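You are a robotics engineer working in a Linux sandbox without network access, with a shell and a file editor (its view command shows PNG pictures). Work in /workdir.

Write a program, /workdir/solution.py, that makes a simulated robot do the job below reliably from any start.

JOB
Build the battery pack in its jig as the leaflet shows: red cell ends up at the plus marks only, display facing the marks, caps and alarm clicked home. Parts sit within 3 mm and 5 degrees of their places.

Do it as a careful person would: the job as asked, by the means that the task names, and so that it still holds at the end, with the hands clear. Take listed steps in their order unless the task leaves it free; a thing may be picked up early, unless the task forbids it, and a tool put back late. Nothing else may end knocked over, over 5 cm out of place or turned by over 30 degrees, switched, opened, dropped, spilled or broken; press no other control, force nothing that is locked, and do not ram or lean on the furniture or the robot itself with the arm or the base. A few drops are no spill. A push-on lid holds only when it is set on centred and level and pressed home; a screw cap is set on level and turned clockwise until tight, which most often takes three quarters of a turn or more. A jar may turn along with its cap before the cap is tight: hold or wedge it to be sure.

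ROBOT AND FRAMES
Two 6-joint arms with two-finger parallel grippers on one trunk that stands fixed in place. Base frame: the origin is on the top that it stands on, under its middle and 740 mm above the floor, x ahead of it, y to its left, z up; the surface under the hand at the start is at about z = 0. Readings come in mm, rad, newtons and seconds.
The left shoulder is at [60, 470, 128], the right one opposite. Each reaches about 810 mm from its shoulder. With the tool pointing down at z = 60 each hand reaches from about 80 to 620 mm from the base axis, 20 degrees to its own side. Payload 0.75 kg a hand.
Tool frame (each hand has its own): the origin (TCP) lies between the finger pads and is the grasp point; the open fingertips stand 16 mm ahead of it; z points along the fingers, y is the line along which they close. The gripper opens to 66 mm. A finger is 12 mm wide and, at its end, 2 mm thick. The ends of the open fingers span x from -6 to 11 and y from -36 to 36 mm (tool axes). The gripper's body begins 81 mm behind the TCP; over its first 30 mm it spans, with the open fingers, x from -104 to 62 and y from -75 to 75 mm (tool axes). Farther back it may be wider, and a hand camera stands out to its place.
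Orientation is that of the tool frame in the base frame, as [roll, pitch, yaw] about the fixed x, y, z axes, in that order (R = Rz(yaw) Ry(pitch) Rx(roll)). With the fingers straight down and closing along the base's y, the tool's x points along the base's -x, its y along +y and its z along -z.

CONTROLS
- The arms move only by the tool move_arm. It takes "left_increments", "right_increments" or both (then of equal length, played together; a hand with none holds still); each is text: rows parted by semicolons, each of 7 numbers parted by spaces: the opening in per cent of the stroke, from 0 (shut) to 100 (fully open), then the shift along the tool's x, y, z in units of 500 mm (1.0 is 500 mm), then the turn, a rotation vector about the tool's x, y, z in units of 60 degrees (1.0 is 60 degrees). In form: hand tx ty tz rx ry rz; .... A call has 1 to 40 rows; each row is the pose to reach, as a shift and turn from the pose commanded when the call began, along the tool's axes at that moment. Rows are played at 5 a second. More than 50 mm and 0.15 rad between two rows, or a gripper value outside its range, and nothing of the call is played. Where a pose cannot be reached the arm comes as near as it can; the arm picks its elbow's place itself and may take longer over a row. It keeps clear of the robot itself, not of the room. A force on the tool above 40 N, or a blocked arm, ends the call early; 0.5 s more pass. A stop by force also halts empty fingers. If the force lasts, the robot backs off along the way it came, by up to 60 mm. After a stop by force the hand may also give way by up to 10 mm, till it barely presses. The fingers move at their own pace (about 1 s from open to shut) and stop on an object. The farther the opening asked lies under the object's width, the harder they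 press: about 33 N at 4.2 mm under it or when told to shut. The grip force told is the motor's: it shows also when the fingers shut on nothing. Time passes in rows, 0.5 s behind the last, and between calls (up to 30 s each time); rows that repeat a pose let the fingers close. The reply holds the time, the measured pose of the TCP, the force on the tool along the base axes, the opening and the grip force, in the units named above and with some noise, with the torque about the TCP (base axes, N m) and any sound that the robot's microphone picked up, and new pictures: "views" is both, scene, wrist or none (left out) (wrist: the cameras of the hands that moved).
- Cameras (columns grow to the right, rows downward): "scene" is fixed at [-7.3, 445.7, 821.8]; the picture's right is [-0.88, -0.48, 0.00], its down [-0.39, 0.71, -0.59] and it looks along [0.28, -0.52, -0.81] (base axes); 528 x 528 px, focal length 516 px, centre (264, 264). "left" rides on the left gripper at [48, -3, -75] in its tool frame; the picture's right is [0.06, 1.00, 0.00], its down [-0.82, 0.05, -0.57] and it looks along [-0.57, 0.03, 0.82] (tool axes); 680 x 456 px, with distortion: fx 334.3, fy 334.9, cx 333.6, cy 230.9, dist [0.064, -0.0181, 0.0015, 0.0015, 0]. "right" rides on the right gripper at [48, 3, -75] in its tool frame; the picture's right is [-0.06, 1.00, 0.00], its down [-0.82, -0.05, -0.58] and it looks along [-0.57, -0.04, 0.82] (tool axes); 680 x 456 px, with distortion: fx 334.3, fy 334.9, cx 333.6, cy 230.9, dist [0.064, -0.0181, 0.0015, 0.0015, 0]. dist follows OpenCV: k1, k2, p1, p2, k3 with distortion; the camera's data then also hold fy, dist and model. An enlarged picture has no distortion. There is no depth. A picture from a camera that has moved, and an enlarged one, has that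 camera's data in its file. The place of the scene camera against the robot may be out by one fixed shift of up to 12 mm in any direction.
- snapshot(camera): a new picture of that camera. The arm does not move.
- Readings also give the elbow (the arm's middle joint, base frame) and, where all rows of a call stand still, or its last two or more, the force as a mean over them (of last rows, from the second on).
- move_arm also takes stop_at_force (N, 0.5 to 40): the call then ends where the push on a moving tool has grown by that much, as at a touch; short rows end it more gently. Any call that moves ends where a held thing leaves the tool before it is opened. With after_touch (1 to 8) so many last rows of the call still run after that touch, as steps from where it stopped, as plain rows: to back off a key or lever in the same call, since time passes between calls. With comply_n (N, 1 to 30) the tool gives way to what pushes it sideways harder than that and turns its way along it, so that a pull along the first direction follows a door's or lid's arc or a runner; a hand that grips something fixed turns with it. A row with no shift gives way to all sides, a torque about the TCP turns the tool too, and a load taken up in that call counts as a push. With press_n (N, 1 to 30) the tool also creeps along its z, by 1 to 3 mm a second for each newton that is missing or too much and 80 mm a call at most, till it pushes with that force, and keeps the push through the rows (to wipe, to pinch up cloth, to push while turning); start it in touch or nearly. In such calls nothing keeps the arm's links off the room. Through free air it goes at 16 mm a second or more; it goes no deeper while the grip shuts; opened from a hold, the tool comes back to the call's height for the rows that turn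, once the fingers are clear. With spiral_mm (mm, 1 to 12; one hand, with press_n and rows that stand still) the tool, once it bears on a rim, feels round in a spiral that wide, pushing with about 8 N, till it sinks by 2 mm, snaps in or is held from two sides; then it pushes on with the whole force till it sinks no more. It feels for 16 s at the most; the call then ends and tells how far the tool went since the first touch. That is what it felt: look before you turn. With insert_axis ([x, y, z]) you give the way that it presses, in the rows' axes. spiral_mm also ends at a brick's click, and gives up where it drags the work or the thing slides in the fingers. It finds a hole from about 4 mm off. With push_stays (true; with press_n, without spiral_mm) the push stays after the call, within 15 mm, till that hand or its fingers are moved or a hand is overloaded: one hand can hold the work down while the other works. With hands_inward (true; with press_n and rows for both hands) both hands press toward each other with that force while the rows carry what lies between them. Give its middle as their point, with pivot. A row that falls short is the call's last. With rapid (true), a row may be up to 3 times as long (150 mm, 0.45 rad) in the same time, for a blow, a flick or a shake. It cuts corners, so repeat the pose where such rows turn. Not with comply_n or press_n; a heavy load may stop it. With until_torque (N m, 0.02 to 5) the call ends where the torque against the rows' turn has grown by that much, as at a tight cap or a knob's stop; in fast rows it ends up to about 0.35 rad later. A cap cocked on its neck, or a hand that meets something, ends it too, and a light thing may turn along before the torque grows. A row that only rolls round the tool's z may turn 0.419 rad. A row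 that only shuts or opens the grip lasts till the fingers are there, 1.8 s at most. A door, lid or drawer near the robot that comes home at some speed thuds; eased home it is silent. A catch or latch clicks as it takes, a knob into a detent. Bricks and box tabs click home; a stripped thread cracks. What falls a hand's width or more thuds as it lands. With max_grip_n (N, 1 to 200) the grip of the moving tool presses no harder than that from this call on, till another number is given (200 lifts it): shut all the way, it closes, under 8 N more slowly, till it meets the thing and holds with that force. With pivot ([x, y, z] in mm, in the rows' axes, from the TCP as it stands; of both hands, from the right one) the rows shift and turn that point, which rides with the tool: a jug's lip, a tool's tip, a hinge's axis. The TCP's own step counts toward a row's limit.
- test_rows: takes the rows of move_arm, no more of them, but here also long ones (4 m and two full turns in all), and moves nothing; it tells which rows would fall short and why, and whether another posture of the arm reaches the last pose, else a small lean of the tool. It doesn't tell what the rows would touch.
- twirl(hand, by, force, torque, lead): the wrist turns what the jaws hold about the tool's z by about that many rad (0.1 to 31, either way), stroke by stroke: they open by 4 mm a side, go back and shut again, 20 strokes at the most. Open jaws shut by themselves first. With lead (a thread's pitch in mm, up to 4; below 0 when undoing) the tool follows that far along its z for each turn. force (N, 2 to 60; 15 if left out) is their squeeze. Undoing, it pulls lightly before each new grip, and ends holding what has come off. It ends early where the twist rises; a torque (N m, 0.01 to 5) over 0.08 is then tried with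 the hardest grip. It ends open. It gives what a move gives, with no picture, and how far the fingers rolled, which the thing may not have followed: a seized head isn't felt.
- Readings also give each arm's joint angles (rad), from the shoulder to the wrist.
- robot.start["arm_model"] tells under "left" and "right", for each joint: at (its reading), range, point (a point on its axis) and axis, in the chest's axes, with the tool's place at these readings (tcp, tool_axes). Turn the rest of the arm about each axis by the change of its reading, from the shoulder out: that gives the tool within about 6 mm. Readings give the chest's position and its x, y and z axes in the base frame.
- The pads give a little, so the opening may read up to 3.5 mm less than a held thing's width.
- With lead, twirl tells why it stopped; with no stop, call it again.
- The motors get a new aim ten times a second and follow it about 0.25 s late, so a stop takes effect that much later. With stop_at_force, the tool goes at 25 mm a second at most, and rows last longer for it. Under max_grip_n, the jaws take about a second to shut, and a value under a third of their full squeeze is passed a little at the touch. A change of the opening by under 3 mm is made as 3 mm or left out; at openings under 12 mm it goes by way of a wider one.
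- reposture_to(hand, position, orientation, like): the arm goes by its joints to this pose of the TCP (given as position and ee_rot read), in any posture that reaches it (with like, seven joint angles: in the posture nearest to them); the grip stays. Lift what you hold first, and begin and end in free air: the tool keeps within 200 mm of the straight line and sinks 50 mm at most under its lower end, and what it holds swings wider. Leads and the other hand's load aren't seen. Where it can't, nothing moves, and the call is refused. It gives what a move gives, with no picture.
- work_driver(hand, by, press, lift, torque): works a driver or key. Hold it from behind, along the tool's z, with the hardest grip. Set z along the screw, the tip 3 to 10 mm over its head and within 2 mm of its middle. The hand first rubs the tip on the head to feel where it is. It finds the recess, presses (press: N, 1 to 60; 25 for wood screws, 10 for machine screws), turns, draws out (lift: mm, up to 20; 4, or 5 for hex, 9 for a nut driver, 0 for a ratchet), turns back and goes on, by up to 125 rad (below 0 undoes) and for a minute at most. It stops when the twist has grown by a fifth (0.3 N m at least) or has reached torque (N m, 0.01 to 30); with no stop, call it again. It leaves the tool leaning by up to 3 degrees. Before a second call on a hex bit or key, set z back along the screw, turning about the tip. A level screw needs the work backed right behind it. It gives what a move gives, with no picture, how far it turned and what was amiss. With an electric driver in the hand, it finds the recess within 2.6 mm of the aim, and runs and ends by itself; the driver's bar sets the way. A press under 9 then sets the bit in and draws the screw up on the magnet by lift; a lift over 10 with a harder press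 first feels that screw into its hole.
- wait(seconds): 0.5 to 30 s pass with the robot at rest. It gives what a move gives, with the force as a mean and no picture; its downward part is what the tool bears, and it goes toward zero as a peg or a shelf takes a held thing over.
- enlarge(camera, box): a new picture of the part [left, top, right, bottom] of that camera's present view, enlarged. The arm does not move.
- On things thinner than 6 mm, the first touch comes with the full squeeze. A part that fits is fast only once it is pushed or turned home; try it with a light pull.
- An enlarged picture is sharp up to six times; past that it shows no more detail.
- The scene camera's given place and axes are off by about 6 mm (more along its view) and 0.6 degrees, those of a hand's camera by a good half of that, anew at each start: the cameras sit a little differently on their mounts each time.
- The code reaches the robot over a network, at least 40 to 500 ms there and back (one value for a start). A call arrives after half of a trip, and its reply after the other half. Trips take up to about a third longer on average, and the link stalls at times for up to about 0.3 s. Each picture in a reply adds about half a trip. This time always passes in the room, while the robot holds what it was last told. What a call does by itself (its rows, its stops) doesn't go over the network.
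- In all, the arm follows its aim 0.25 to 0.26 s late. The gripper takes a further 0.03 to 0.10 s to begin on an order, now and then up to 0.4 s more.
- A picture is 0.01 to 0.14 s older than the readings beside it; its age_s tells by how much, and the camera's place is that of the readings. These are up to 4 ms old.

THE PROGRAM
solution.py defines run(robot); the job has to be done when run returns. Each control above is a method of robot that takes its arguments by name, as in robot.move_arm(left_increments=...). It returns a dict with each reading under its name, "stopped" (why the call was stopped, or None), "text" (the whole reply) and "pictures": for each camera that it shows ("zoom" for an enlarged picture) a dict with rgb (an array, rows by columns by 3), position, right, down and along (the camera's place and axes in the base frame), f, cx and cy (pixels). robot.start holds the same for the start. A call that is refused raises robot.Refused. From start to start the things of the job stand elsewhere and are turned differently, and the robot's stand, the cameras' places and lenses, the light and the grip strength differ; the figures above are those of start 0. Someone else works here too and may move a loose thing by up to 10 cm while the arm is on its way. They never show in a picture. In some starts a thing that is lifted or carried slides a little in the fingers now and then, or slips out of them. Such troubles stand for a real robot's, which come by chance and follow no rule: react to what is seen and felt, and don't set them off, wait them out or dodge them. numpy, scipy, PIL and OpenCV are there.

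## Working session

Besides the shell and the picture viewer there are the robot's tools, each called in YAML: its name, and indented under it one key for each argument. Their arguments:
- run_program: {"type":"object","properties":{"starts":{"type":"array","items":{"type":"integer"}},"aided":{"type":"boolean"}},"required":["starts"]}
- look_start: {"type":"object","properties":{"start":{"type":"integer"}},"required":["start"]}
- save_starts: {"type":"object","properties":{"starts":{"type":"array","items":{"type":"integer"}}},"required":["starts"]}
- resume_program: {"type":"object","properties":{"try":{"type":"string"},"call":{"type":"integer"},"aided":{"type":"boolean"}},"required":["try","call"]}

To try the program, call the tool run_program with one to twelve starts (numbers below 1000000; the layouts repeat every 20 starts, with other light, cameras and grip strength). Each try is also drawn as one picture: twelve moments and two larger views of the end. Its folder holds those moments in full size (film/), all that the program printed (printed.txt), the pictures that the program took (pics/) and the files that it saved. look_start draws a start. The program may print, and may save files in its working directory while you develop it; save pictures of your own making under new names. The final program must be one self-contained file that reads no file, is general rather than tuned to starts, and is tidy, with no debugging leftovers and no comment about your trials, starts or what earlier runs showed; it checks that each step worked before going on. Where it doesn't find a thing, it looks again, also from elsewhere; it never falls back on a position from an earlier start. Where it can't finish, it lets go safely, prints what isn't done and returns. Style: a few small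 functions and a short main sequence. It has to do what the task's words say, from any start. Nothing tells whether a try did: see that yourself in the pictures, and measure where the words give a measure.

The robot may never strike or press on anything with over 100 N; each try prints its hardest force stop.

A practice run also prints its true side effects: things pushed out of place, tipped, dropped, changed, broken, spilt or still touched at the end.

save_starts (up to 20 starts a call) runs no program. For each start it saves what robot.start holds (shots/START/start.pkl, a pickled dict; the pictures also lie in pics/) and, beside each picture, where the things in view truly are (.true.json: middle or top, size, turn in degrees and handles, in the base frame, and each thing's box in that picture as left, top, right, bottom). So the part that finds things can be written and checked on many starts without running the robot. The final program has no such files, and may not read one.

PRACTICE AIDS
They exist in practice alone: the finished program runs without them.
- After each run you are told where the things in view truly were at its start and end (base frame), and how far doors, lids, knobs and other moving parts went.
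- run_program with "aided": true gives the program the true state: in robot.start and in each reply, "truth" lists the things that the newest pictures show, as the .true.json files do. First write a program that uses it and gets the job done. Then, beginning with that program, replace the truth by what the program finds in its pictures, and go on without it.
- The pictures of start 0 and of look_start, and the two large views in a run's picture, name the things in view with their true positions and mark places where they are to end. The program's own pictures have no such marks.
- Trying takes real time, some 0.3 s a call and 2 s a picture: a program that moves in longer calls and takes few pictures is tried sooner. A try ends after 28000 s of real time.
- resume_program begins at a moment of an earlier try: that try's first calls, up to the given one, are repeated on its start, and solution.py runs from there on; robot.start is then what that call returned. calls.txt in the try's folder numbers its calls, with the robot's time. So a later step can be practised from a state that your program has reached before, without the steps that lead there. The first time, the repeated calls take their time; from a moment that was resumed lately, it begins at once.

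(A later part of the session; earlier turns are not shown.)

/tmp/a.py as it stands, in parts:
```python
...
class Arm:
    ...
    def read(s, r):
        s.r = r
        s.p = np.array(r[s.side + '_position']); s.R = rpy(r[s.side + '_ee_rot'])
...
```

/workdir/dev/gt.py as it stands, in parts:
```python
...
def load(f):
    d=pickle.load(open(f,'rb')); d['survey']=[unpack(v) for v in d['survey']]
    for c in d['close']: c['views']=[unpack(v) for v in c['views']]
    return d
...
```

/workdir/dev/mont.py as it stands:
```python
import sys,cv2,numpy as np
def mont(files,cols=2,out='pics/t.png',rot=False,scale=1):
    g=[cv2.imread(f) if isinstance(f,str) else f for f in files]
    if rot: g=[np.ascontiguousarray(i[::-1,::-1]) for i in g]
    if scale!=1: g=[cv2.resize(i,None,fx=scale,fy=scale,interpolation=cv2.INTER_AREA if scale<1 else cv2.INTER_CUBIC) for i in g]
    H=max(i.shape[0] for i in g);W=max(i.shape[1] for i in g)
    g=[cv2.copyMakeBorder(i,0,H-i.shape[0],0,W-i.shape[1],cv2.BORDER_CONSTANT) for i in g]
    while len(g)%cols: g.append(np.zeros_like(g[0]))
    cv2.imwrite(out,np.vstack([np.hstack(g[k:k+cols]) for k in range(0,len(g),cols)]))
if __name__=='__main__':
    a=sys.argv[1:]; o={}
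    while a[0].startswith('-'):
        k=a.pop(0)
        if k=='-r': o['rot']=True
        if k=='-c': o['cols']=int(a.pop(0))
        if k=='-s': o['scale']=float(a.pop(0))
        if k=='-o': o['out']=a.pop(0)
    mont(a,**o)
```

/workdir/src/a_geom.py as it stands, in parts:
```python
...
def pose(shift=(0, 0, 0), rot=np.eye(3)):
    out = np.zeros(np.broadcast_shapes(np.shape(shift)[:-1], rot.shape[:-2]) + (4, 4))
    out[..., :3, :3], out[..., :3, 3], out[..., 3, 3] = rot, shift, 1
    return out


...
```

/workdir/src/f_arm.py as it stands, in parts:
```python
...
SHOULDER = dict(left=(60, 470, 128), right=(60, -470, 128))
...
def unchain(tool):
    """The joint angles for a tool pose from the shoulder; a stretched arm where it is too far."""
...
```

```bash
cd /workdir && awk '/^MOVE/{n++} n>=1 && n<=4' runs/013_start0/debug.txt | grep -v show | cut -c1-130 | awk '/creep/{c++; if (c%2) next} {print}' | head -120
```

```text
MOVE cell [371.2  110.92  43.75] left cost 0.0 True t 47.0 tilts 1 0
  refit share 0.45 [-0.72  0.35  0.93 -0.23  1.46  0.  ]
   creep [-0.73  1.08  4.2 ] lag 3.61 [ 1.8 -1.6  3.5] 33.1 None 
   creep [-0.79  1.26  0.72] lag 2.11 [-6.8  8.6  0. ] 33.1 None 
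  gripped 19.8 of 21.0 32.9
  refit share 0.56 [ 1.7  -0.62 -0.91 -0.64 -0.9   0.01]
  refit share 0.71 [-0.39  0.21  0.3   0.96  0.18 -0.02]
   creep [-0.38 -1.24 35.96] lag 3.81 [ 0.4 -0.8  3. ] 19.8 None 
   creep [-0.74  0.19 32.28] lag 2.11 [ 1.3 -2.1  3.5] 19.8 None 
   creep [-0.3   0.56 30.52] lag 2.31 [-3.1  4.8  0.9] 19.8 None 
   creep [ 0.63 -0.61 29.38] lag 3.21 [ 0.8 -1.2  3.5] 19.8 None 
   creep [ 0.43 -0.6  27.38] lag 3.21 [ 0.7 -0.9  3.5] 19.8 None 
   creep [ 0.33 -0.1  24.58] lag 2.41 [ 1.9 -3.4  3. ] 19.8 None 
   creep [ 0.24 -0.1  23.88] lag 3.71 [-0.5  1.6  1.5] 19.8 None 
   creep [ 0.34 -0.1  21.78] lag 3.61 [-0.3  1.5  2.2] 19.8 None 
   creep [ 0.54 -0.3  20.19] lag 4.01 [ 0.8 -0.7  3.4] 19.8 None 
   creep [ 0.74  0.2  17.89] lag 3.71 [-1.5  0.1  3.2] 19.8 None 
   creep [ 0.55  0.41 15.79] lag 3.61 [-1.6  0.7  2.9] 19.8 None 
   creep [ 0.65  0.01 14.39] lag 4.21 [-1.   0.3  3.5] 19.8 None 
   creep [ 0.65  0.35 11.39] lag 3.21 [ 0.2 -2.8  2.9] 19.8 None 
   creep [ 0.86  0.31 10.09] lag 3.91 [0.4 0.  4.4] 19.8 None 
   creep [0.46 0.39 7.58] lag 3.41 [ 1.8 -4.1  4.5] 19.8 None 
   creep [0.66 0.19 6.68] lag 4.51 [-1.1  0.6  4.9] 19.8 None 
   creep [ 0.87 -0.11  5.18] lag 5.01 [ 3.3 -7.  10.8] 19.8 None 
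   creep [ 1.1  -0.28  5.27] lag 7.11 [ 2.1 -7.2 11.3] 19.8 None 
   creep [ 1.44 -0.71  5.15] lag 9.01 [ 1.8 -5.1 14. ] 19.8 None 
   creep [ 1.57 -1.05  5.1 ] lag 11.01 [ 2.2 -4.3 15.6] 19.8 None 
  left 2.1
  refit share 0.46 [ 0.97  1.06  2.6   0.07 -0.32  0.  ]
MOVE cell [257.14 160.28  45.75] left cost 0.5 True t 198.7 tilts 1 0
  refit share 0.46 [ 0.79 -1.41 -5.88 -0.69 -0.23  0.01]
   creep [0.46 0.02 4.82] lag 3.05 [-1.   2.1  1.7] 33.1 None 
   creep [0.13 0.72 3.45] lag 3.65 [-1.5  1.2  3.5] 33.1 None 
   creep [ 0.44 -0.08  1.46] lag 3.65 [-1.7  2.1  3.2] 33.1 None 
  gripped 19.8 of 21.0 32.9
  refit share 0.48 [ 0.11 -0.4  -1.34  0.54 -0.4   0.05]
  refit share 0.64 [-0.43 -0.77  4.48  0.04 -0.05 -0.13]
   creep [-0.61 -0.88 34.02] lag 3.85 [-0.3 -0.5  4.4] 19.8 None 
   creep [-1.4   0.36 30.06] lag 1.85 [ 1.7 -3.4  3.2] 19.8 None 
   creep [-0.96  0.73 27.77] lag 1.55 [-3.4  7.4  0.8] 19.8 None 
   creep [ 0.18 -0.55 27.24] lag 3.05 [ 0.7 -2.5  3.3] 19.8 None 
   creep [ 0.28 -0.45 25.14] lag 2.95 [ 0.4 -1.9  2.9] 19.8 None 
   creep [ 0.69 -0.97 23.83] lag 3.65 [-0.6  0.3  4.1] 19.8 None 
   creep [ 0.53 -0.38 20.76] lag 2.55 [ 0.4 -3.5  3.1] 19.8 None 
   creep [ 0.83 -1.19 19.43] lag 3.25 [-0.8 -0.3  4. ] 19.8 None 
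   creep [ 0.55 -0.44 16.95] lag 2.75 [ 0.6 -2.3  2.6] 19.8 None 
   creep [ 0.57 -0.41 14.25] lag 2.05 [ 1.8 -3.8  3.6] 19.8 None 
   creep [ 1.11 -1.06 13.53] lag 3.35 [ 0.5 -0.6  4. ] 19.8 None 
   creep [ 0.94 -0.87 11.64] lag 3.45 [-0.4 -0.7  4.5] 19.8 None 
   creep [ 0.98 -0.31  9.55] lag 3.35 [-0.6  1.4  2.8] 19.8 None 
   creep [ 1.42 -0.85  7.74] lag 3.55 [-0.3 -0.2  4.3] 19.8 None 
   creep [ 0.99 -0.4   5.85] lag 3.65 [-1.5  0.7  3.4] 19.8 None 
   creep [ 1.04 -1.05  4.04] lag 3.85 [-0.2 -1.2  3.5] 19.8 None 
   creep [ 0.9  -0.29  1.36] lag 3.15 [ 0.7 -2.3  3.2] 19.8 None 
   creep [ 1.24 -0.54  0.54] lag 4.35 [0.  0.2 3.8] 19.8 None 
  left -3.5
  refit share 0.44 [ 1.29 -0.78 -7.85  0.1   0.75 -0.01]
MOVE cell [258.19 205.51  43.73] left cost 0.5 True t 285.6 tilts 1 0
  refit share 0.46 [-0.34  0.83  1.6   0.16 -0.18  0.01]
   creep [0.17 0.15 5.43] lag 2.94 [-0.7  1.8  3.1] 32.7 None 
   creep [-0.12 -0.24  4.23] lag 3.74 [0.6 1.4 4.5] 32.7 None 
   creep [-0.31 -0.23  2.43] lag 3.94 [-0.7  0.5  4.2] 32.7 None 
   creep [-0.29 -0.42  0.04] lag 3.54 [-1.2  0.5  4. ] 32.7 None 
  gripped 19.8 of 21.0 33.4
  refit share 0.49 [-0.38 -0.16 -1.21 -0.61 -2.39 -0.03]
  refit share 0.70 [-0.39 -0.21 -5.12  0.08 -0.04  0.  ]
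   creep [ 0.4   0.85 39.37] lag 0.55 [-5.1  9.3 -1.9] 19.8 None 
   creep [ 0.69 -0.13 39.07] lag 2.25 [-1.8  3.5  2. ] 19.8 None 
   creep [ 0.78 -0.69 37.77] lag 2.95 [ 0.9 -2.4  3.6] 19.8 None 
   creep [ 0.66  0.27 33.26] lag 0.45 [ 2.8 -5.3  2.9] 19.8 None 
   creep [ 0.37  0.48 31.26] lag 0.45 [ 2.8 -5.5  3.2] 19.8 None 
   creep [ 0.38  0.38 30.16] lag 1.35 [-0.2  3.3  1.8] 19.8 None 
   creep [ 0.38  0.03 28.46] lag 1.65 [ 2.9 -2.6  3.8] 19.8 None 
   creep [ 0.13 -0.04 27.15] lag 2.35 [ 2.5 -2.8  2.3] 19.8 None 
   creep [ 0.19  0.03 25.56] lag 2.75 [ 2.  -2.3  2.9] 19.8 None 
   creep [-0.   -0.16 23.66] lag 2.85 [ 2.7 -3.9  3.2] 19.8 None 
   creep [-0.07 -0.13 22.66] lag 3.85 [ 1.1 -0.2  4.1] 19.8 None 
   creep [-0.19 -0.16 20.16] lag 3.35 [0.  2.  2.7] 19.8 None 
   creep [ 0.01 -0.36 18.66] lag 3.85 [ 0.2 -0.1  4.5] 19.8 None 
   creep [ 0.11 -0.35 17.06] lag 4.25 [-0.1 -0.4  4.3] 19.8 None 
   creep [ 0.32 -0.65 14.47] lag 3.65 [-0.4  0.6  4.4] 19.8 None 
   creep [-0.18 -0.55 12.57] lag 3.75 [-0.4  2.2  1.1] 19.8 None 
   creep [-0.33 -1.98 11.66] lag 4.85 [ 4.8 -9.8  9.4] 19.8 None 
   creep [-0.14 -2.54 11.66] lag 6.85 [ 2.7 -4.   9. ] 19.8 None 
   creep [ 0.25 -2.91 11.46] lag 8.65 [ 4.5 -8.1 13.1] 19.8 None 
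  left 8.5
  refit share 0.48 [ 0.99 -1.14  8.78 -0.6  -0.66  0.08]
MOVE cell [256.22 117.2   44.68] left cost 1.1 True t 381.2 tilts 7 10
  refit share 0.44 [ 1.49 -4.   -4.15 -2.58 -0.95  0.07]
   creep [0.23 0.6  4.62] lag 4.81 [-0.4 -0.6  4.2] 33.1 None 
   creep [-0.43 -0.22  2.82] lag 5.01 [ 1.  -0.2  5.8] 33.1 None 
   creep [-0.02 -0.91  0.62] lag 4.81 [ 0.2 -0.2  3.5] 33.1 None 
  gripped 19.8 of 21.0 32.8
  refit share 0.70 [ 0.69 -0.45 -2.6  -0.34  1.04 -0.02]
  refit share 0.85 [-0.03 -0.    0.96  0.01 -0.24 -0.1 ]
   creep [-0.51 -0.49 36.25] lag -14.30 [  8.9 -20.9   0.4] 19.8 None 
   creep [ 0.68 -0.48 35.94] lag -12.60 [  8.3 -16.9   0.1] 19.8 None 
   creep [ 0.38  0.67 32.45] lag -14.10 [  9.6 -19.9  -0.3] 19.8 None 
   creep [ 0.48  0.32 32.94] lag -11.60 [  6.2 -12.6  -1.6] 19.8 None 
   creep [ 0.52 -0.09 32.13] lag -10.40 [  8.5 -16.    1.1] 19.8 None 
   creep [-0.11 -0.28 31.52] lag -9.00 [  6.3 -11.1   0.1] 19.8 None 
   creep [-0.41 -0.08 30.42] lag -8.10 [  6.5 -13.2   1. ] 19.8 None 
   creep [-0.26  0.22 28.71] lag -7.80 [  5.6 -13.5   0.6] 19.8 None 
   creep [-0.56  0.19 27.6 ] lag -6.90 [  5.5 -14.4   1.5] 19.8 None 
   creep [-0.26 -0.01 26.61] lag -5.90 [ 1.7 -3.6 -0.7] 19.8 None 
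   creep [-0.32 -0.45 25.89] lag -4.60 [  5.4 -10.3   2.3] 19.8 None 
  left 22.9
  refit share 0.47 [-0.26  1.88 -0.11  4.08  0.28  0.01]
```

```bash
cd /workdir && python dev/mont.py -c 3 -s 0.75 -o pics/t.png runs/013_start0/show0{16,17,18,19,20,08}.jpg
```

```text
(no output)
```

View /workdir/pics/t.png

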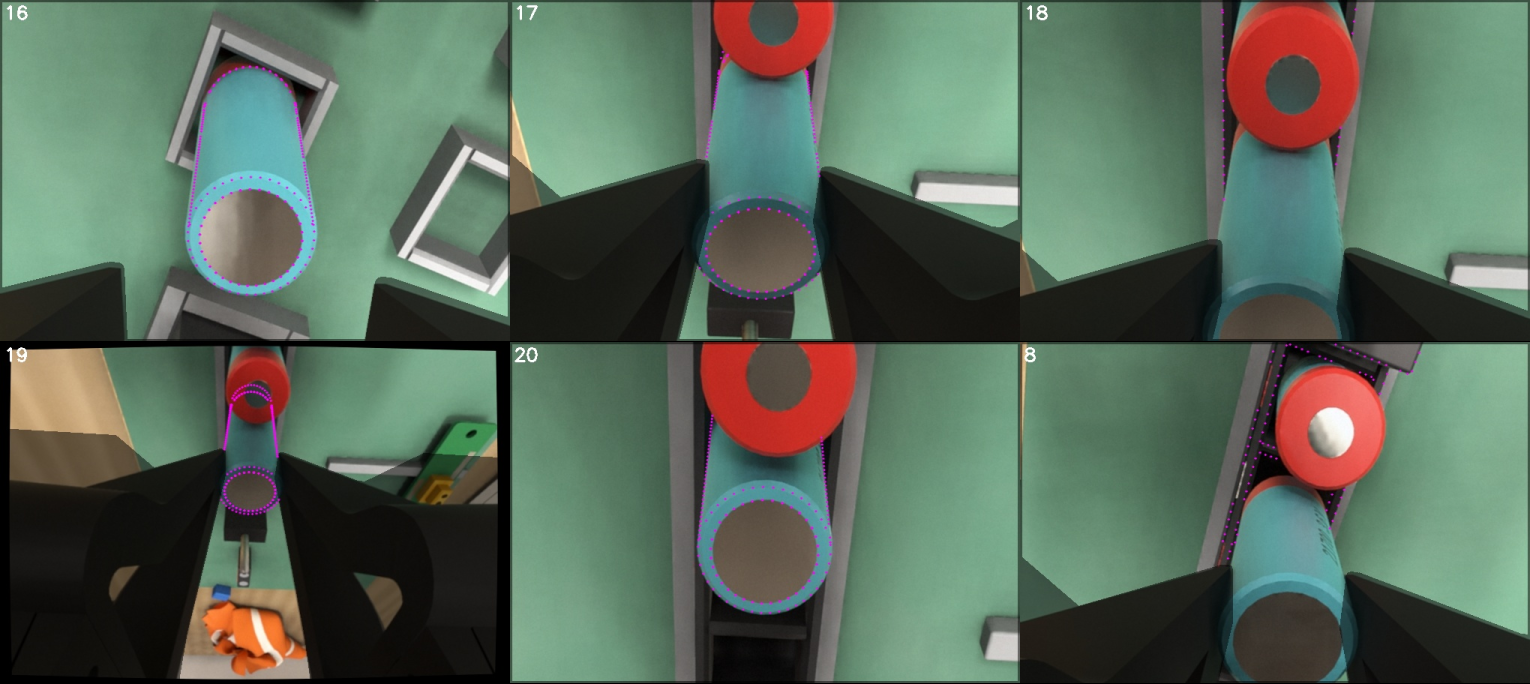

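```bash
cd /workdir && awk '/^MOVE/{n++} n>=7' runs/013_start0/debug.txt | grep -v show | grep -v '^0\.' | cut -c1-170 | awk '/creep/{c++; if (c%2 && $0 !~ /click|sound/) next} {print}' | sed 's/  */ /g' | head -190
```

```text
MOVE spacer [156.96 81.45 10.25] left cost 4.3 True t 606.6 tilts 10 10
 refit share 0.64 [-0.38 -0.5 -1.6 -0.63 0.16 -0.05]
 creep [-0.08 1.46 4.55] lag 3.13 [-1.3 1.5 3.1] 39.9 None 
 creep [-0. 1.58 1.48] lag 2.03 [-1.6 6.8 2.6] 39.9 None 
 gripped 27.0 of 28.0 32.7
 refit share 0.62 [ 0.13 -0.43 0.27 -1.57 1.34 -0.02]
 refit share 0.50 [-0.13 -4.32 -1.66 0.19 0.39 -0.08]
 creep [ 6.19 3.02 38.9 ] lag -9.32 [ 11.8 -15.5 1.7] 27.0 None 
 creep [ 5.16 2.41 39.11] lag -7.12 [ 6.9 -5.1 -0.3] 27.0 None 
 creep [ 3.49 0.9 39.41] lag -4.82 [ 4.8 -1.1 -0.3] 27.0 None 
 creep [-15.7 -7.79 38.22] lag -4.12 [ 4.2 -9.4 2.4] 27.0 None 
 creep [-14.55 -7.69 35.92] lag -4.52 [ 6.3 -15. 2.8] 27.0 None 
 creep [-12.02 -4.58 32.61] lag -5.82 [ 6. -16. -0.1] 27.0 None 
 creep [-12.3 -4.08 31.63] lag -4.92 [ 7.7 -19.9 1.7] 27.0 None 
 creep [-13.41 -3.05 29.53] lag -5.02 [ 6.5 -20.5 1.1] 27.0 None 
 creep [-12.91 -1.56 27.65] lag -4.92 [ 6.6 -20. 1.3] 27.0 None 
 creep [-12.86 -1.6 27.29] lag -3.32 [ 5.3 -18. 2.4] 27.0 None 
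 creep [-12.72 -1.74 27.01] lag -1.62 [ 5. -16.8 1.4] 27.0 None 
 creep [-12.55 -1.9 25.36] lag -1.32 [ 5.1 -15.8 2.8] 27.0 None 
 creep [-12.45 -2.13 25.3 ] lag 0.58 [ 3.9 -14. 3.7] 27.0 None 
 left 22.3
 refit share 0.17 [-1.87 2.54 1.12 3.74 -3.01 -0.11]
MOVE contact board [ 412.97 -139.61 27.39] right cost 5.9 True t 105.0 tilts 2 0
 refit share 0.69 [ 1.48 -0.05 -0.42 -0.42 -1.46 0.29]
 creep [ 0.01 -0.26 4.7 ] lag 6.69 [0.3 1.2 3.9] 25.8 None 
 creep [-0.21 -0.47 1.52] lag 5.49 [1.9 1.6 4.6] 25.8 None 
 creep [-0.74 -0.73 -0.94] lag 4.99 [-2.9 -4. 3.3] 25.8 None 
 gripped 12.9 of 13.8 33.3
 refit share 0.80 [ 0.17 -0.39 0.07 0.11 -0.01 0.14]
 refit share 0.09 [-0.88 -0.53 -1.61 0.08 -0.02 -0.76]
 creep [ 0.02 1. 17.89] lag 4.99 [1.5 3.1 3.9] 12.9 None 
 creep [-0.03 -0. 14.16] lag 3.09 [1.9 5.1 4.1] 12.9 None 
 creep [ 0.23 -0.01 13.27] lag 4.19 [1.8 4.4 3.3] 12.9 None 
 creep [ 0.12 -0.01 10.58] lag 3.59 [2.8 6.9 5.6] 12.9 None 
 creep [ 0.22 0.5 10.18] lag 5.19 [0.8 3.5 4.3] 12.9 None 
 creep [0.21 0.1 7.2 ] lag 4.29 [3.5 9.1 6.4] 12.9 None 
 creep [0.41 0.53 6.91] lag 6.09 [3.9 9.3 9.1] 12.9 None 
 creep [0.75 1.39 6.78] lag 8.09 [ 6.3 11.9 11.5] 12.9 None 
 creep [0.75 1.52 6.69] lag 10.09 [ 3.1 6.8 12.7] 12.9 None 
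 creep [0.86 1.67 6.57] lag 12.09 [ 2.4 7.2 14.6] 12.9 None 
 left 3.6
 refit share 0.64 [-0.05 0.84 7.03 -4.12 -0.97 -0.17]
lock cap [ 193.29 -142.81 15.1 ] total 0.73 quality 0.93
 way up [ 192.23 -142.71 16.83] [ 0. -0. 1.] merit 0.84
 way up [ 192.43 -144.76 17.01] [ 0. -0. 1.] merit 0.87
MOVE lock cap [ 192.43 -144.76 17.01] right cost 2.6 True t 772.2 tilts 20 20
 refit share 0.80 [ 0.01 2.13 -0.02 0.04 0. -0. ]
 creep [-0.75 0.34 4.78] lag 4.49 [0.8 1.3 4. ] 27.7 None 
 creep [-0.65 1.64 2.66] lag 4.39 [0.6 2.2 3.8] 27.7 None 
 creep [-0.09 -0.82 0.79] lag 4.49 [-0.7 0.9 3.3] 27.7 None 
 gripped 14.4 of 16.0 32.8
 refit share 0.86 [ 0.5 -0.65 -0.72 -0.28 -0.21 -0.09]
 refit share 0.66 [ 0.48 -1.08 -0.36 -4.06 -0.46 -1.11]
 creep [ 0.05 0.29 17.85] lag 5.78 [0.1 1.7 4.3] 14.4 None 
 creep [ 0.23 0.27 15.85] lag 5.78 [0.6 1.2 5.2] 14.4 None 
 creep [ 0.21 0.46 13.95] lag 5.88 [1. 1.9 3.5] 14.4 None 
 creep [-0.03 -0.12 9.38] lag 3.28 [2.5 5.5 5.4] 14.4 None 
 creep [-0. -0.43 7.48] lag 3.38 [2.1 5.2 3.4] 14.4 None 
 creep [-0.08 -0.2 6.67] lag 4.58 [0.3 2.6 4.4] 14.4 None 
 creep [ 0.01 -0.11 5.38] lag 5.28 [0.8 2.3 4.5] 14.4 None 
 creep [0.41 0.65 4.56] lag 6.48 [2.5 7.7 9.7] 14.4 None 
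 creep [0.52 0.99 4.55] lag 8.48 [2.7 4.7 9.4] 14.4 None 
 creep [0.35 0.85 3.73] lag 9.68 [ 2.8 5.4 12.8] 14.4 None 
 creep [0.37 0.87 3.63] lag 11.58 [ 3.4 6.1 14.3] 14.4 None 
 creep [0.45 0.9 3.62] lag 13.58 [ 0.3 0.9 13.4] 14.4 None 
 creep [0.66 1.28 3.6 ] lag 15.58 [ 0.4 2.8 16.3] 14.4 None 
 creep [0.75 1.57 3.48] lag 17.48 [ 2.1 1.8 17.7] 14.4 None 
 creep [0.79 1.92 3.57] lag 19.58 [ 0.1 0.3 18.3] 14.4 None 
 creep [0.97 2.5 3.54] lag 21.58 [-1.1 -1.5 18.8] 14.4 None 
 left 0.5
 refit share 0.86 [-0.29 0.34 0.88 3.82 0.67 -0.02]
lock cap [ 202.4 -205.28 15.97] total 0.73 quality 0.93
 way up [ 201.59 -205.03 17.26] [-0. 0. 1.] merit 0.86
 way up [ 201.43 -207.15 17.4 ] [ 0. -0. 1.] merit 0.89
MOVE lock cap [ 201.43 -207.15 17.4 ] right cost 0.7 True t 880.1 tilts 0 0
 refit share 0.91 [ 0.66 0.62 0.23 -0.07 -0.1 -0. ]
 creep [-0.53 0.01 5.42] lag 3.41 [0.1 0. 3.6] 27.7 None 
 creep [-0.33 0.29 3.17] lag 3.11 [0.8 0.1 4.6] 27.7 None 
 creep [-0.14 0.44 1.37] lag 3.31 [0. 0.8 5.2] 27.7 None 
 creep [-0.17 0.35 -1.2 ] lag 2.71 [0.3 1.4 5.1] 27.7 None 
 gripped 14.8 of 16.0 33.3
 refit share 0.87 [-0.21 -0.51 0.25 -0.09 0.18 -0.02]
 refit share 0.61 [-4.04 2.62 8.43 -1.25 -0.58 -1.63]
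 creep [ 0.22 -0.75 17.13] lag 3.23 [-0.1 -1.8 3.9] 14.8 None 
 creep [ 0.12 0.57 15.52] lag 3.63 [0.4 1.2 3.4] 14.8 None 
 creep [-0.03 0.71 13.72] lag 3.83 [0. 0.7 4.5] 14.8 None 
 creep [-0.24 0.15 11.65] lag 3.73 [0.6 1.6 4.9] 14.8 None 
 creep [-0.32 0.34 9.25] lag 3.33 [0.3 1.9 3.8] 14.8 None 
 creep [-0.13 0.14 8.05] lag 4.13 [0.5 0.7 3.3] 14.8 None 
 creep [0.02 0.11 6.29] lag 4.33 [0.3 0.4 7. ] 14.8 None 
 creep [0.44 0.58 5.86] lag 5.93 [ 1.3 3.5 11. ] 14.8 None 
 creep [0.64 0.69 5.76] lag 7.83 [ 2.1 2.8 12.3] 14.8 None 
 creep [0.79 0.76 5.73] lag 9.83 [ 0.8 1.7 15.3] 14.8 None 
 creep [0.99 0.91 5.69] lag 11.83 [ 0.2 0.3 18.4] 14.8 None 
 creep [0.99 1.07 5.56] lag 13.73 [ 0.3 0.2 19.8] 14.8 None 
 creep [1.11 1.14 5.44] lag 15.63 [-0.5 -1.2 20.6] 14.8 None 
 creep [1.16 1.39 4.53] lag 16.73 [-0.9 -2.5 22.4] 14.8 None 
 creep [1.25 1.89 3.98] lag 18.23 [-3.3 -4.5 23.2] 14.8 None 
 creep [1.5 2.12 3.29] lag 19.53 [-3.4 -6.2 23.3] 14.8 None 
 creep [1.74 2.48 1.78] lag 20.03 [-2. -3.7 24.5] 14.8 None 
 creep [2.25 2.83 1.86] lag 22.13 [-1.9 -4.9 27.8] 14.8 None 
 left -1.1
 refit share 0.15 [-0.5 -0.73 0.79 0.66 1.09 -0.02]
alarm [ 277.5 -214.95 30.07] total 0.45 quality 0.75
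 way up [ 276.88 -215.23 25.61] [ 0.01 -0.01 1. ] merit 0.53
 way up [ 276.07 -216.97 25.88] [0.02 0.01 1. ] merit 0.51
MOVE alarm [ 276.07 -216.97 25.88] right cost 0.0 True t 987.6 tilts 1 0
 refit share 0.78 [ 1.01 0.47 0.29 0.32 -0.45 0.26]
 creep [-0.22 -0. 5.83] lag 3.95 [0.4 0.8 4.8] 23.9 None 
 creep [-0.65 -0.73 3.47] lag 3.55 [-1.8 -0.4 3. ] 23.9 None 
 creep [-0.4 -0.26 -0.26] lag 1.75 [-3.6 -4.2 3. ] 23.9 None 
 gripped 11.8 of 12.8 33.3
 refit share 0.54 [ 0.04 -0.49 -0.13 -0.58 0.06 0.04]
 refit share 0.68 [ 1.19 0.72 0.58 0.05 -0.02 0.14]
 creep [-0.51 0.33 16.24] lag -3.96 [3.7 8.1 1.3] 11.8 None 
 creep [-0.39 0.74 15.7 ] lag -2.46 [4.2 9.3 2.2] 11.8 None 
 creep [-0.69 0.4 14.11] lag -2.06 [2.5 7.3 2. ] 11.8 None 
 creep [-0.03 -0.22 11.62] lag -2.56 [4. 7.9 1.7] 11.8 None 
 creep [ 0.43 0.3 11.28] lag -0.86 [2.9 6.7 3.2] 11.8 None 
 creep [ 0.41 -0.21 9.39] lag -0.76 [3.5 6.6 3.2] 11.8 None 
 creep [ 0.01 -0.89 7.32] lag -0.86 [2.7 7.7 2.8] 11.8 None 
 creep [ 0.09 -1.04 5.8 ] lag -0.36 [1.3 2.7 1.8] 11.8 None 
 creep [0.35 0.15 5.37] lag 1.24 [2.4 3.9 3.9] 11.8 None 
 creep [ 0.43 -0.1 4.15] lag 2.04 [4.9 9.5 8.5] 11.8 None 
 creep [0.56 0.26 4.03] lag 3.94 [2.8 5.6 7.4] 11.8 None 
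 creep [0.88 0.85 3.9 ] lag 5.84 [ 3.9 6.1 11.7] 11.8 None 
 creep [1.01 1.11 3.78] lag 7.74 [ 2.4 4.5 11.8] 11.8 None 
 creep [1.05 1.16 3.44] lag 9.44 [ 2.9 5.7 14.1] 11.8 None 
 creep [1.41 1.22 3.32] lag 11.34 [-0.5 -0.6 14.9] 11.8 None 
 creep [1.56 1.2 3.19] lag 13.24 [ 2. 2.4 17.6] 11.8 None 
 left 0.1
 refit share 0.73 [ 0.54 0.77 1.2 -0.55 0.02 0.07]
socket cap [ 250.67 -297.71 14.58] total 0.76 quality 0.91
 way up [ 249.79 -296.05 17.39] [0.37 0.93 0.01] merit 0.67
 way up [ 250.92 -297.23 17.31] [0.37 0.93 0.01] merit 0.74
MOVE socket cap [ 250.92 -297.23 17.31] right cost 25.6 False t 1087.0 tilts 19 20
 refit share 0.74 [-0.87 -0.15 1.57 0.35 1.69 0.09]
 creep [1.43 1.1 6.31] lag 2.36 [0.7 0.9 4.8] 32.7 None 
 creep [0.26 0.19 4.33] lag 2.36 [0.9 2. 4.5] 32.7 None 
 creep [-0.07 0.38 2.46] lag 2.46 [-0.6 0.8 4.5] 32.7 None 
 creep [-0.47 0.29 0.97] lag 2.96 [0.8 0.1 4.3] 32.7 None 
 gripped 20.1 of 21.0 32.2
 refit share 0.76 [ 1.2 -0.06 -0.73 2.02 -1.88 0.72]
 creep [-0.4 0.09 15.85] lag 2.35 [-1.1 2. 4.1] 20.1 None 
 creep [-0.35 -0.22 14.12] lag 2.65 [-0.9 0.8 4. ] 20.1 None 
 creep [-0.66 0.02 11.84] lag 2.35 [-0.7 0.7 3.7] 20.1 None 
 creep [ 0.4 0.26 10.44] lag 2.95 [-0.8 0.9 4.1] 20.1 None 
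 creep [0.39 0.03 8.27] lag 2.75 [-2. 1.8 3.7] 20.1 None 
 creep [0.72 0.2 6.92] lag 3.35 [-0.6 0.5 6. ] 20.1 None 
 creep [1.04 0.66 6.86] lag 5.25 [-1.2 -2.9 10.8] 20.1 None 
 creep [1.35 1.3 6.76] lag 7.15 [-1.8 -2.5 15.6] 20.1 None 
 creep [1.77 2.11 6.5 ] lag 8.85 [-1.1 -4.5 20. ] 20.1 None 
 creep [1.9 2.6 6.24] lag 10.55 [-1.8 -3.1 23.2] 20.1 None 
 creep [2.13 3.18 6.18] lag 12.45 [-1.9 -6.4 28.1] 20.1 None 
 creep [2.69 4.2 6.14] lag 14.45 [ -3.2 -10.3 32.1] 20.1 None 
 creep [2.94 5.1 6.1 ] lag 16.35 [-3.2 -7.8 35.1] 20.1 None 
 creep [3.33 6.24 5.41] lag 17.65 [ -2.3 -10. 37.4] 20.5 None 
 creep [3.41 7.04 4.3 ] lag 18.55 [ -2.2 -10.9 36.5] 20.1 None 
 left 1.3
 refit share 0.91 [3.28 5.97 2.9 3.76 1.41 0.91]
socket cap [ 120.23 -161.38 6.32] total 0.64 quality 0.87
 way up [ 122.54 -162.31 8.23] [-1. -0.01 -0.07] merit 0.60
 way up [ 120.31 -161.9 7.46] [-1. -0.01 -0.03] merit 0.72
MOVE socket cap [ 120.31 -161.9 7.46] right cost 11.7 True t 1212.1 tilts 52 40
 refit share 0.83 [-0.34 0.07 -1.31 0.23 1.32 0.2 ]
 creep [ 0.22 -0.14 5.09] lag 1.80 [-0.9 1.4 3.7] 33.1 None 
 creep [ 0.53 -0.56 3.33] lag 2.00 [ 0.2 -2. 4.2] 33.1 None 
 creep [ 0.91 -1.08 1.22] lag 1.90 [-0.9 -2.3 4. ] 33.1 None 
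 gripped 20.1 of 21.0 33.0
 refit share 0.83 [ 0.37 0.41 -0.31 -0.14 0.14 -0.1 ]
 refit share 0.70 [ 1.41 1.2 -0.49 0.14 -0.43 0.15]
 creep [ 1.32 0.03 16.07] lag 1.30 [0.1 1.9 4.4] 20.1 None 
 creep [ 1.12 -0.62 13.91] lag 1.10 [-0.2 1.1 4.3] 20.1 None 
 creep [-0.26 -0.1 11.53] lag 0.70 [-0.4 -1.4 3.1] 20.1 None 
 creep [-0.07 0.41 10.04] lag 1.20 [-0.2 -0.3 3.2] 20.1 None 
 creep [-0.05 0.4 8.47] lag 1.60 [-0.3 2. 4.9] 20.1 None 
 creep [-0.25 0.14 5.96] lag 1.10 [-1.3 -0.7 2.8] 20.1 None 
 creep [0.38 0.28 4.59] lag 1.70 [-0.3 3.2 5.5] 20.1 None 
 creep [0.54 0.39 4.56] lag 3.60 [-0.8 1.8 7.3] 20.1 None 
 creep [0.9 0.53 4.31] lag 5.30 [-0.8 2.6 8.4] 20.1 None 
 creep [1.17 0.6 4.16] lag 7.10 [ 0. 2.5 10.4] 20.1 None 
 creep [0.86 0.14 3.05] lag 8.00 [-1.6 2.4 12.9] 20.1 None 
 creep [1.11 0.3 3.09] lag 10.00 [-3.1 0.6 15.6] 20.1 None 
 creep [1.24 0.28 3.08] lag 12.00 [-4.5 -5.3 13.9] 20.1 None 
 creep [1.34 0.4 2.98] lag 13.90 [-4.1 -3.5 16.6] 20.1 None 
 creep [1.6 0.56 3.24] lag 16.10 [-4.5 -3.6 17.2] 20.1 None 
 creep [1.84 0.69 3.17] lag 18.00 [-5.1 -4. 20.2] 20.1 None 
 left 0.2
 refit share 0.68 [-0.9 0.48 0.95 0.05 -7.43 -0.11]
```

```bash
cd /workdir && python dev/mont.py -c 3 -s 0.75 -o pics/t.png runs/013_start0/show0{31,32,33,34,35,37,38,39,40}.jpg; cat runs/013_start0/printed.txt | head; tail -5 runs/013_start0/calls.txt | cut -c1-300
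```

```text
829 1295.0 s move_arm
830 1296.6 s move_arm
831 1300.1 s move_arm
832 1301.0 s move_arm
833 1301.3 s enlarge
```

View /workdir/pics/t.png

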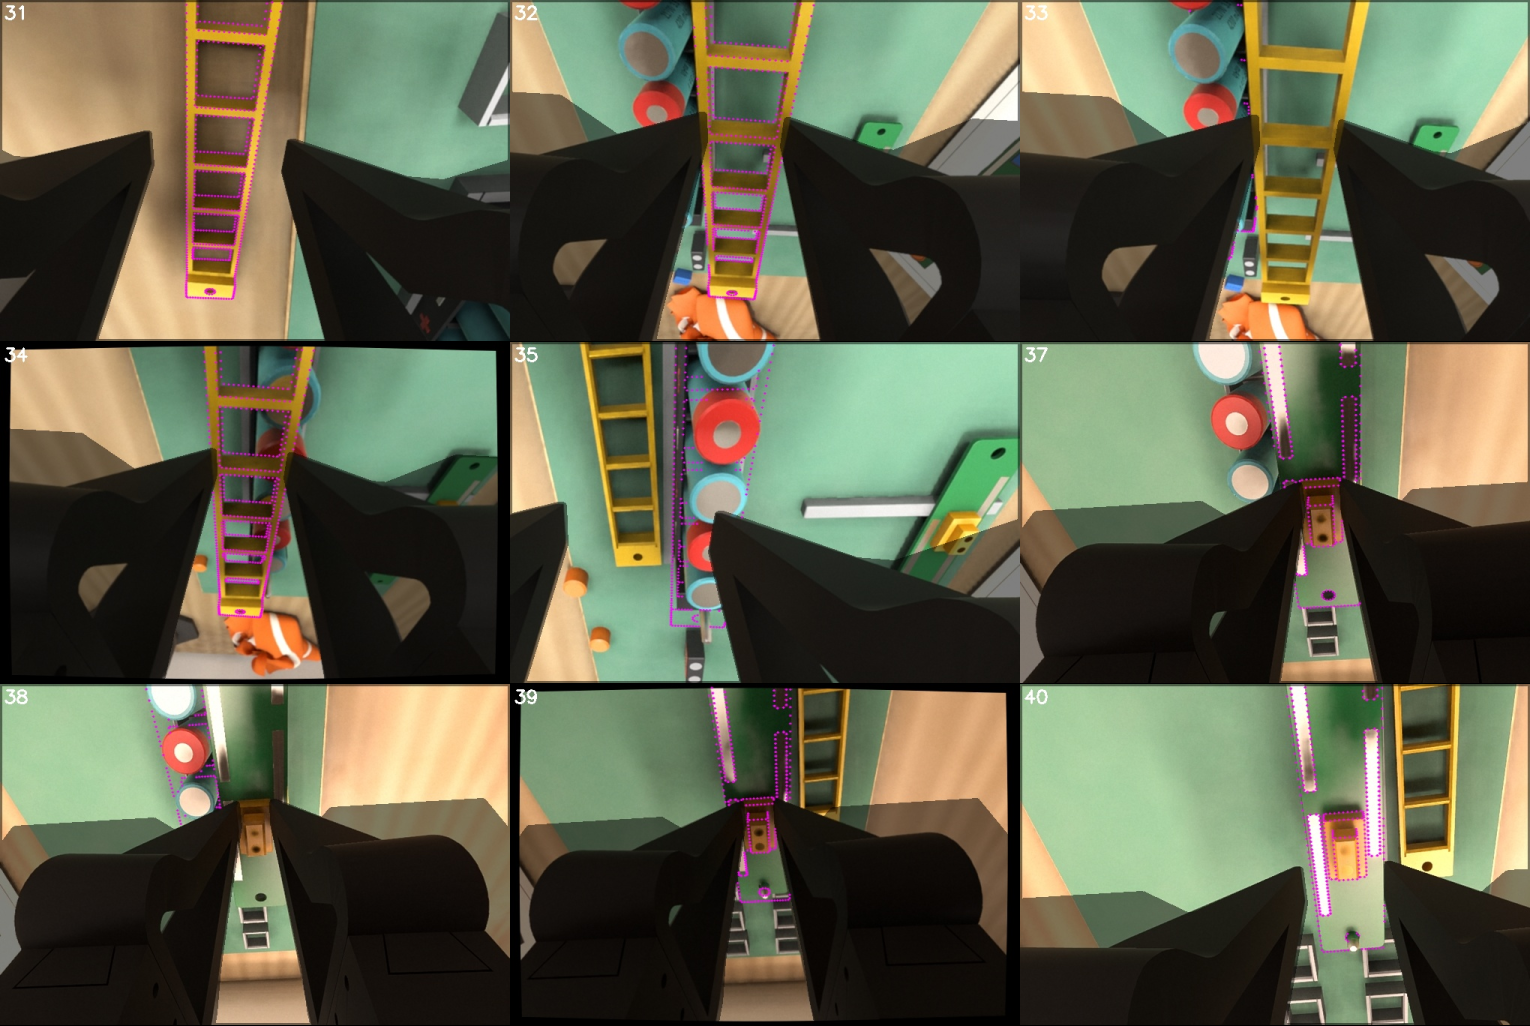

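```bash
cd /workdir && awk '/^MOVE/{n++} n==7' runs/013_start0/debug.txt | sed 's/  */ /g' | sed -n 10,22p; cat > /tmp/q.py <<'E'
exec(open('/workdir/dev/lib.py').read())
mount=pose((48,-3,-75), np.array([[0.06,1,0],[-.82,.05,-.57],[-.57,.03,.82]]).T)
from scipy.spatial.transform import Rotation as R
mount[:3,:3]=R.from_matrix(mount[:3,:3]).as_matrix()
for n,side in ((4,'left'),(9,'left'),(14,'left'),(19,'left'),(24,'left'),(29,'left'),(33,'left'),(34,'left'),(39,'right'),(46,'right'),(53,'right'),(60,'right')):
    d=pickle.load(open('/workdir/runs/013_start0/show%03d.pkl'%n,'rb'))
    tool=d['view']['pose']@inv(mount)
    print(n,side,tool[:3,3],unchain(inv(pose(SHOULDER[side]))@tool))
E
python /tmp/q.py; cat runs/013_start17/debug.txt | tail -12 | cut -c1-150; tail -8 runs/013_start17/calls.txt; ls runs/013_start17
```

```text
 refit share 0.62 [ 0.13 -0.43 0.27 -1.57 1.34 -0.02]
 [show 32]
 refit share 0.50 [-0.13 -4.32 -1.66 0.19 0.39 -0.08]
 [show 33]
 creep [ 6.19 3.02 38.9 ] lag -9.32 [ 11.8 -15.5 1.7] 27.0 None 
 creep [ 5.7 2.71 39.01] lag -8.22 [ 10.4 -11.7 0.8] 27.0 None 
 creep [ 5.16 2.41 39.11] lag -7.12 [ 6.9 -5.1 -0.3] 27.0 None 
 creep [ 4.18 1.51 39.11] lag -6.12 [ 5.8 -3.5 -1. ] 27.0 None 
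 creep [ 3.49 0.9 39.41] lag -4.82 [ 4.8 -1.1 -0.3] 27.0 None 
 creep [-8.67 -5.83 39.81] lag -3.52 [ 1.4 -2.2 0.4] 27.0 None 
 creep [-15.7 -7.79 38.22] lag -4.12 [ 4.2 -9.4 2.4] 27.0 None 
 creep [-15.37 -7.85 37.68] lag -3.72 [ 5.7 -12.8 2.6] 27.0 None 
 creep [-14.55 -7.69 35.92] lag -4.52 [ 6.3 -15. 2.8] 27.0 None 
4 left [275.74  24.98  80.94] [-63.95  31.13  72.99  -0.47  76.69  26.18]
9 left [276.74   0.89  83.01] [-65.59  35.6   64.83   1.02  80.06   9.69]
14 left [274.42  -7.04  85.42] [ -65.4    33.97   67.28   -1.07   75.48 -140.03]
19 left [273.44 -45.09 105.34] [-65.88  34.76  62.86  -4.77  70.95  25.49]
24 left [280.54 -73.26  86.77] [-66.45  46.45  44.93  -4.34  80.73   8.95]
29 left [274.54 -93.18 109.  ] [-66.49  38.7   57.1   -8.95  64.01  26.15]
33 left [312.51  -9.59 126.8 ] [-60.43  32.78  61.86  -5.04  76.78  30.26]
34 left [262.79 -14.16 107.38] [-64.39  28.08  73.95  -8.22  67.5   31.08]
39 right [273.2   10.01 116.03] [ 65.79  35.5   58.65   0.68  85.   -16.05]
46 right [273.67  52.37 114.1 ] [ 65.68  32.04  66.82   6.5   64.43 -18.15]
53 right [ 269.37 -104.78  121.68] [ 60.69  13.7   92.54  -1.13  72.73 -20.34]
60 right [274.19 -57.29 128.32] [ 62.48  20.69  80.78   0.22  75.99 -20.96]
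lock cap [230.2  -97.29  17.32] total 1.07 quality 0.95
lock cap [ 134.5  -114.17    6.74] total 0.92 quality 0.87
alarm [ 313.68 -224.95   16.63] total 1.27 quality 0.83
socket cap [ 232.28 -284.54   17.43] total 0.88 quality 0.93
MOVE cell [401.3  111.7   42.58] left cost 0.0 True t 44.2 tilts 0 0
  refit share 0.44 [-2.12 -1.29  1.56  0.38  0.34  0.05]
  [show 1]
   creep [-0.48 -1.77  4.67] lag 5.39 [ 1.8 -1.7  4.1] 33.0 None 
   creep [-1.44 -0.61  1.1 ] lag 2.79 [ 2.9 -3.5  3.8] 33.0 None 
   creep [-1.54 -0.41  0.6 ] lag 3.29 [ 3.9 -4.6  4.1] 33.0 None 
   creep [-1.02 -0.76  0.2 ] lag 3.89 [-1.2  1.7  3.1] 33.0 None 
  gripped 19.9 of 21.0 32.9
34 106.0 s move_arm
35 107.8 s move_arm
36 108.9 s move_arm
37 109.9 s move_arm
38 111.0 s move_arm
39 112.4 s move_arm
40 115.2 s move_arm
41 116.3 s move_arm
calls.txt
debug.txt
film
film.png
pics
printed.txt
show001.jpg
show001.pkl
solution.py
```

```bash
cd /workdir && head -3 runs/013_start0/calls.txt; grep -n enlarge runs/013_start0/calls.txt | awk '{printf "%s(%s) ", $1, $2}' | sed 's/[0-9]*://g'; echo; sed -n 535,580p runs/013_start0/calls.txt | awk '{printf "%s(%s,%s) ", $1, $2, substr($4,1,3)}'; ls runs/013_start0/pics | tail -50 | tr '\n' ' '; cat runs/013_start0/pics/$(ls runs/013_start0/pics | grep json | tail -1)
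```

```text
1 4.5 s move_arm
2 6.6 s move_arm
3 7.6 s move_arm
35(117.7) 48(139.7) 49(140.2) 96(199.0) 100(209.4) 114(232.4) 115(233.0) 158(285.9) 161(294.6) 178(325.5) 179(326.1) 224(381.5) 228(394.1) 243(418.0) 244(418.6) 272(452.7) 276(462.3) 290(486.9) 291(487.4) 330(535.6) 334(545.6) 349(570.8) 350(571.3) 379(606.8) 383(614.3) 396(634.0) 397(634.6) 429(676.7) 436(692.7) 450(712.8) 451(713.4) 478(748.5) 484(763.8) 488(772.5) 493(783.2) 509(809.3) 510(809.8) 548(857.1) 554(872.3) 557(880.4) 561(887.9) 577(910.2) 578(910.7) 621(964.4) 627(978.1) 630(987.9) 634(996.6) 648(1016.6) 649(1017.2) 689(1066.1) 695(1082.5) 697(1087.2) 702(1103.8) 719(1130.7) 756(1176.2) 765(1196.8) 771(1212.4) 776(1221.3) 793(1252.5) 794(1253.1) 833(1301.3) 
535(839.9,mov) 536(841.0,mov) 537(842.2,mov) 538(843.4,mov) 539(844.5,mov) 540(845.7,mov) 541(846.9,mov) 542(848.0,mov) 543(849.0,mov) 544(850.3,mov) 545(851.9,mov) 546(855.9,mov) 547(856.8,mov) 548(857.1,enl) 549(862.2,mov) 550(863.2,mov) 551(868.1,mov) 552(870.1,mov) 553(871.0,mov) 554(872.3,enl) 555(878.2,mov) 556(880.1,mov) 557(880.4,enl) 558(885.1,mov) 559(886.6,mov) 560(887.6,mov) 561(887.9,enl) 562(889.5,mov) 563(891.1,mov) 564(892.2,mov) 565(893.4,mov) 566(894.6,mov) 567(895.8,mov) 568(896.9,mov) 569(898.1,mov) 570(899.3,mov) 571(900.8,mov) 572(903.6,mov) 573(905.4,mov) 574(907.8,mov) 575(908.9,mov) 576(909.9,mov) 577(910.2,enl) 578(910.7,enl) 579(912.6,mov) 580(914.0,mov) 679_right.json 679_right.png 680_zoom.json 680_zoom.png 683_zoom.json 683_zoom.png 687_zoom.json 687_zoom.png 701_zoom.json 701_zoom.png 702_zoom.json 702_zoom.png 738_right.json 738_right.png 743_zoom.json 743_zoom.png 745_right.json 745_right.png 749_right.json 749_right.png 750_zoom.json 750_zoom.png 752_zoom.json 752_zoom.png 757_zoom.json 757_zoom.png 774_zoom.json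 774_zoom.png 807_right.json 807_right.png 812_zoom.json 812_zoom.png 816_right.json 816_right.png 820_right.json 820_right.png 821_zoom.json 821_zoom.png 828_zoom.json 828_zoom.png 833_zoom.json 833_zoom.png 850_zoom.json 850_zoom.png 851_zoom.json 851_zoom.png 886_right.json 886_right.png 891_zoom.json 891_zoom.png {"position": [256.9, 11.5, 227.5], "right": [-0.071, -0.9928, -0.0955], "down": [-0.9936, 0.0788, -0.0804], "along": [0.0874, 0.0892, -0.9922], "f": 1662.1, "cx": 343.0, "cy": 405.2, "age_s": 0.03}
```

```bash
cd /workdir && cp solution.py dev/solution_013.py && cat > solution.py <<'E'
import numpy as np
from scipy.spatial.transform import Rotation
def run(robot):
    r = robot.start
    print(r['text'][:1500]); print(list(r))
    side = 'right'
    for k in range(14):
        R = Rotation.from_euler('xyz', r[side + '_ee_rot']).as_matrix()
        d = R.T @ np.array([0, 0, -2.0]) / 500
        row = '0 %.5f %.5f %.5f 0 0 0' % tuple(d)
        r = robot.move_arm(**{side + '_increments': row + ';' + row})
        extra = [l for l in r['text'].split('\n') if not l.startswith(('left', 'right', 'chest', 't:'))]
        print(k, r[side + '_position'], r[side + '_wrist_force'], r['stopped'], extra)
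        if r['stopped']: break
E
```

```text
(no output)
```

resume_program:
  try: "013_start0"
  call: 542

```text
start 0: the program ran to its end; ended at 864 s after 14 calls; force stops 0; side effects: cells contacts is still touched; cells lock is still touched; picture: runs/014_start0/film.png
truly, at the start (base frame, mm): battery cell middle [265.0, 207.0, 44.0], turned -90.0 degrees; battery cell middle [265.0, 117.0, 44.0], turned -65.0 degrees; battery cell middle [397.0, 176.0, 44.0], turned 27.0 degrees; battery cell middle [265.0, 162.0, 44.0], turned -15.0 degrees; battery cell middle [379.0, 113.0, 44.0], turned 44.0 degrees; battery cell middle [325.0, 207.0, 44.0], turned 35.0 degrees; cell spacer middle [165.0, 83.0, 8.0], turned 80.0 degrees; contact board middle [423.0, -137.0, 27.0], turned -90.0 degrees; lock cap middle [201.0, -141.0, 16.0], turned 89.0 degrees; lock cap middle [210.0, -204.0, 16.0], turned 16.0 degrees; socket cap middle [258.0, -297.0, 16.0], turned 159.0 degrees; voltage alarm middle [285.0, -215.0, 25.0], turned -90.0 degrees; cell case middle [282.0, -25.0, 52.0], turned -90.0 degrees; green project board middle [327.0, -25.0, 12.0], turned -90.0 degrees; battery pack leaflet middle [599.0, 0.0, 133.0], turned -98.0 degrees; blue club t-shirt middle [342.0, 426.0, 39.0], its own corners (two of the hem, then the upper outer ends) [[347.0, 507.0, 6.0], [365.0, 431.0, 5.0], [244.0, 410.0, 5.0], [415.0, 487.0, 7.0]], the middle of its top edge [289.0, 334.0, 6.0], 17% lying open
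truly, at the end (base frame, mm): battery cell middle [283.0, -7.0, 57.0], turned 116.0 degrees; battery cell middle [283.0, -32.0, 60.0], turned -79.0 degrees; battery cell middle [283.0, -56.0, 64.0], turned 111.0 degrees; battery cell middle [283.0, 18.0, 54.0], turned -41.0 degrees; battery cell middle [283.0, 43.0, 51.0], turned 117.0 degrees; battery cell middle [283.0, -81.0, 67.0], turned 123.0 degrees; cell spacer middle [243.0, -27.0, 17.0], turned 92.0 degrees; contact board middle [279.0, -10.0, 113.0], turned -93.0 degrees; lock cap middle [283.0, 70.0, 93.0], turned -160.0 degrees; lock cap middle [210.0, -203.0, 16.0], turned 15.0 degrees; socket cap middle [258.0, -296.0, 16.0], turned 159.0 degrees; voltage alarm middle [285.0, -214.0, 25.0], turned -90.0 degrees; cell case middle [283.0, -19.0, 62.0], turned -90.0 degrees; green project board middle [327.0, -24.0, 12.0], turned -90.0 degrees; blue club t-shirt middle [342.0, 426.0, 39.0], its own corners (two of the hem, then the upper outer ends) [[347.0, 507.0, 6.0], [365.0, 431.0, 5.0], [244.0, 410.0, 5.0], [415.0, 487.0, 7.0]], the middle of its top edge [289.0, 334.0, 6.0], 17% lying open; shirt tub middle [332.0, 435.0, 43.0], turned 180.0 degrees
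t: 848.0
left_position: [287.0, 407.0, 243.4]
left_ee_rot: [3.134, 0.028, 2.829]
left_wrist_force: [0.2, 0.7, 0.2]
left_moment: [0.01, -0.04, -0.01]
left_gripper_width: 35.7
left_grasp_force: 0.0
left_joint angles: [0.274, -0.426, 0.0, 1.939, -0.005, 1.6, -0.038]
left_elbow: [-7.0, 489.0, 425.9]
right_position: [278.6, 63.7, 108.5]
right_ee_rot: [-3.138, 0.33, -1.642]
right_wrist_force: [0.0, -1.2, 18.7]
right_moment: [-0.42, 0.11, 0.04]
right_gripper_width: 14.4
right_grasp_force: 32.8
right_joint angles: [1.145, 0.602, 0.0, 1.117, 0.122, 1.115, -0.393]
right_elbow: [151.0, -271.0, 341.9]
right joints allow a turn about the tool's z of: [3.316, -2.618]
chest position: [-0.1, 0.0, 127.9]
chest axes: [[1.0, 0.0, 0.0002], [0.0, 1.0, 0.0], [-0.0002, 0.0, 1.0]]
['stopped', 'text', 't', 'left_position', 'left_ee_rot', 'left_wrist_force', 'left_moment', 'left_gripper_width', 'left_grasp_force', 'left_joint angles', 'left_elbow', 'right_position', 'right_ee_rot', 'right_wrist_force', 'right_moment', 'right_gripper_width', 'right_grasp_force', 'right_joint angles', 'right_elbow', "right joints allow a turn about the tool's z of", 'chest position', 'chest axes', 'pictures', 'arm_model']
0 [278.5, 64.3, 108.3] [0.5, 0.4, 20.0] None []
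1 [278.6, 65.1, 108.4] [0.1, 0.8, 22.8] None []
2 [278.7, 65.6, 107.7] [0.4, 1.0, 22.2] None []
3 [278.6, 66.0, 107.6] [0.9, 2.6, 22.8] None []
4 [278.5, 66.7, 107.5] [1.3, 2.8, 24.4] None []
5 [278.6, 67.5, 107.0] [1.3, 1.5, 25.0] None []
6 [278.5, 68.0, 105.8] [2.1, 4.8, 25.4] None []
7 [278.7, 68.5, 105.7] [0.5, 4.5, 27.5] None []
8 [278.7, 69.2, 106.0] [1.3, 4.3, 30.1] None []
9 [278.9, 69.5, 105.6] [1.6, 4.0, 30.4] None []
10 [278.9, 70.2, 105.5] [1.9, 5.9, 30.9] None []
11 [278.8, 71.4, 105.6] [1.8, 3.5, 31.9] None []
12 [278.8, 71.9, 105.5] [0.5, 2.0, 32.1] None []
13 [278.6, 73.1, 105.2] [1.5, 6.8, 32.9] None []
```

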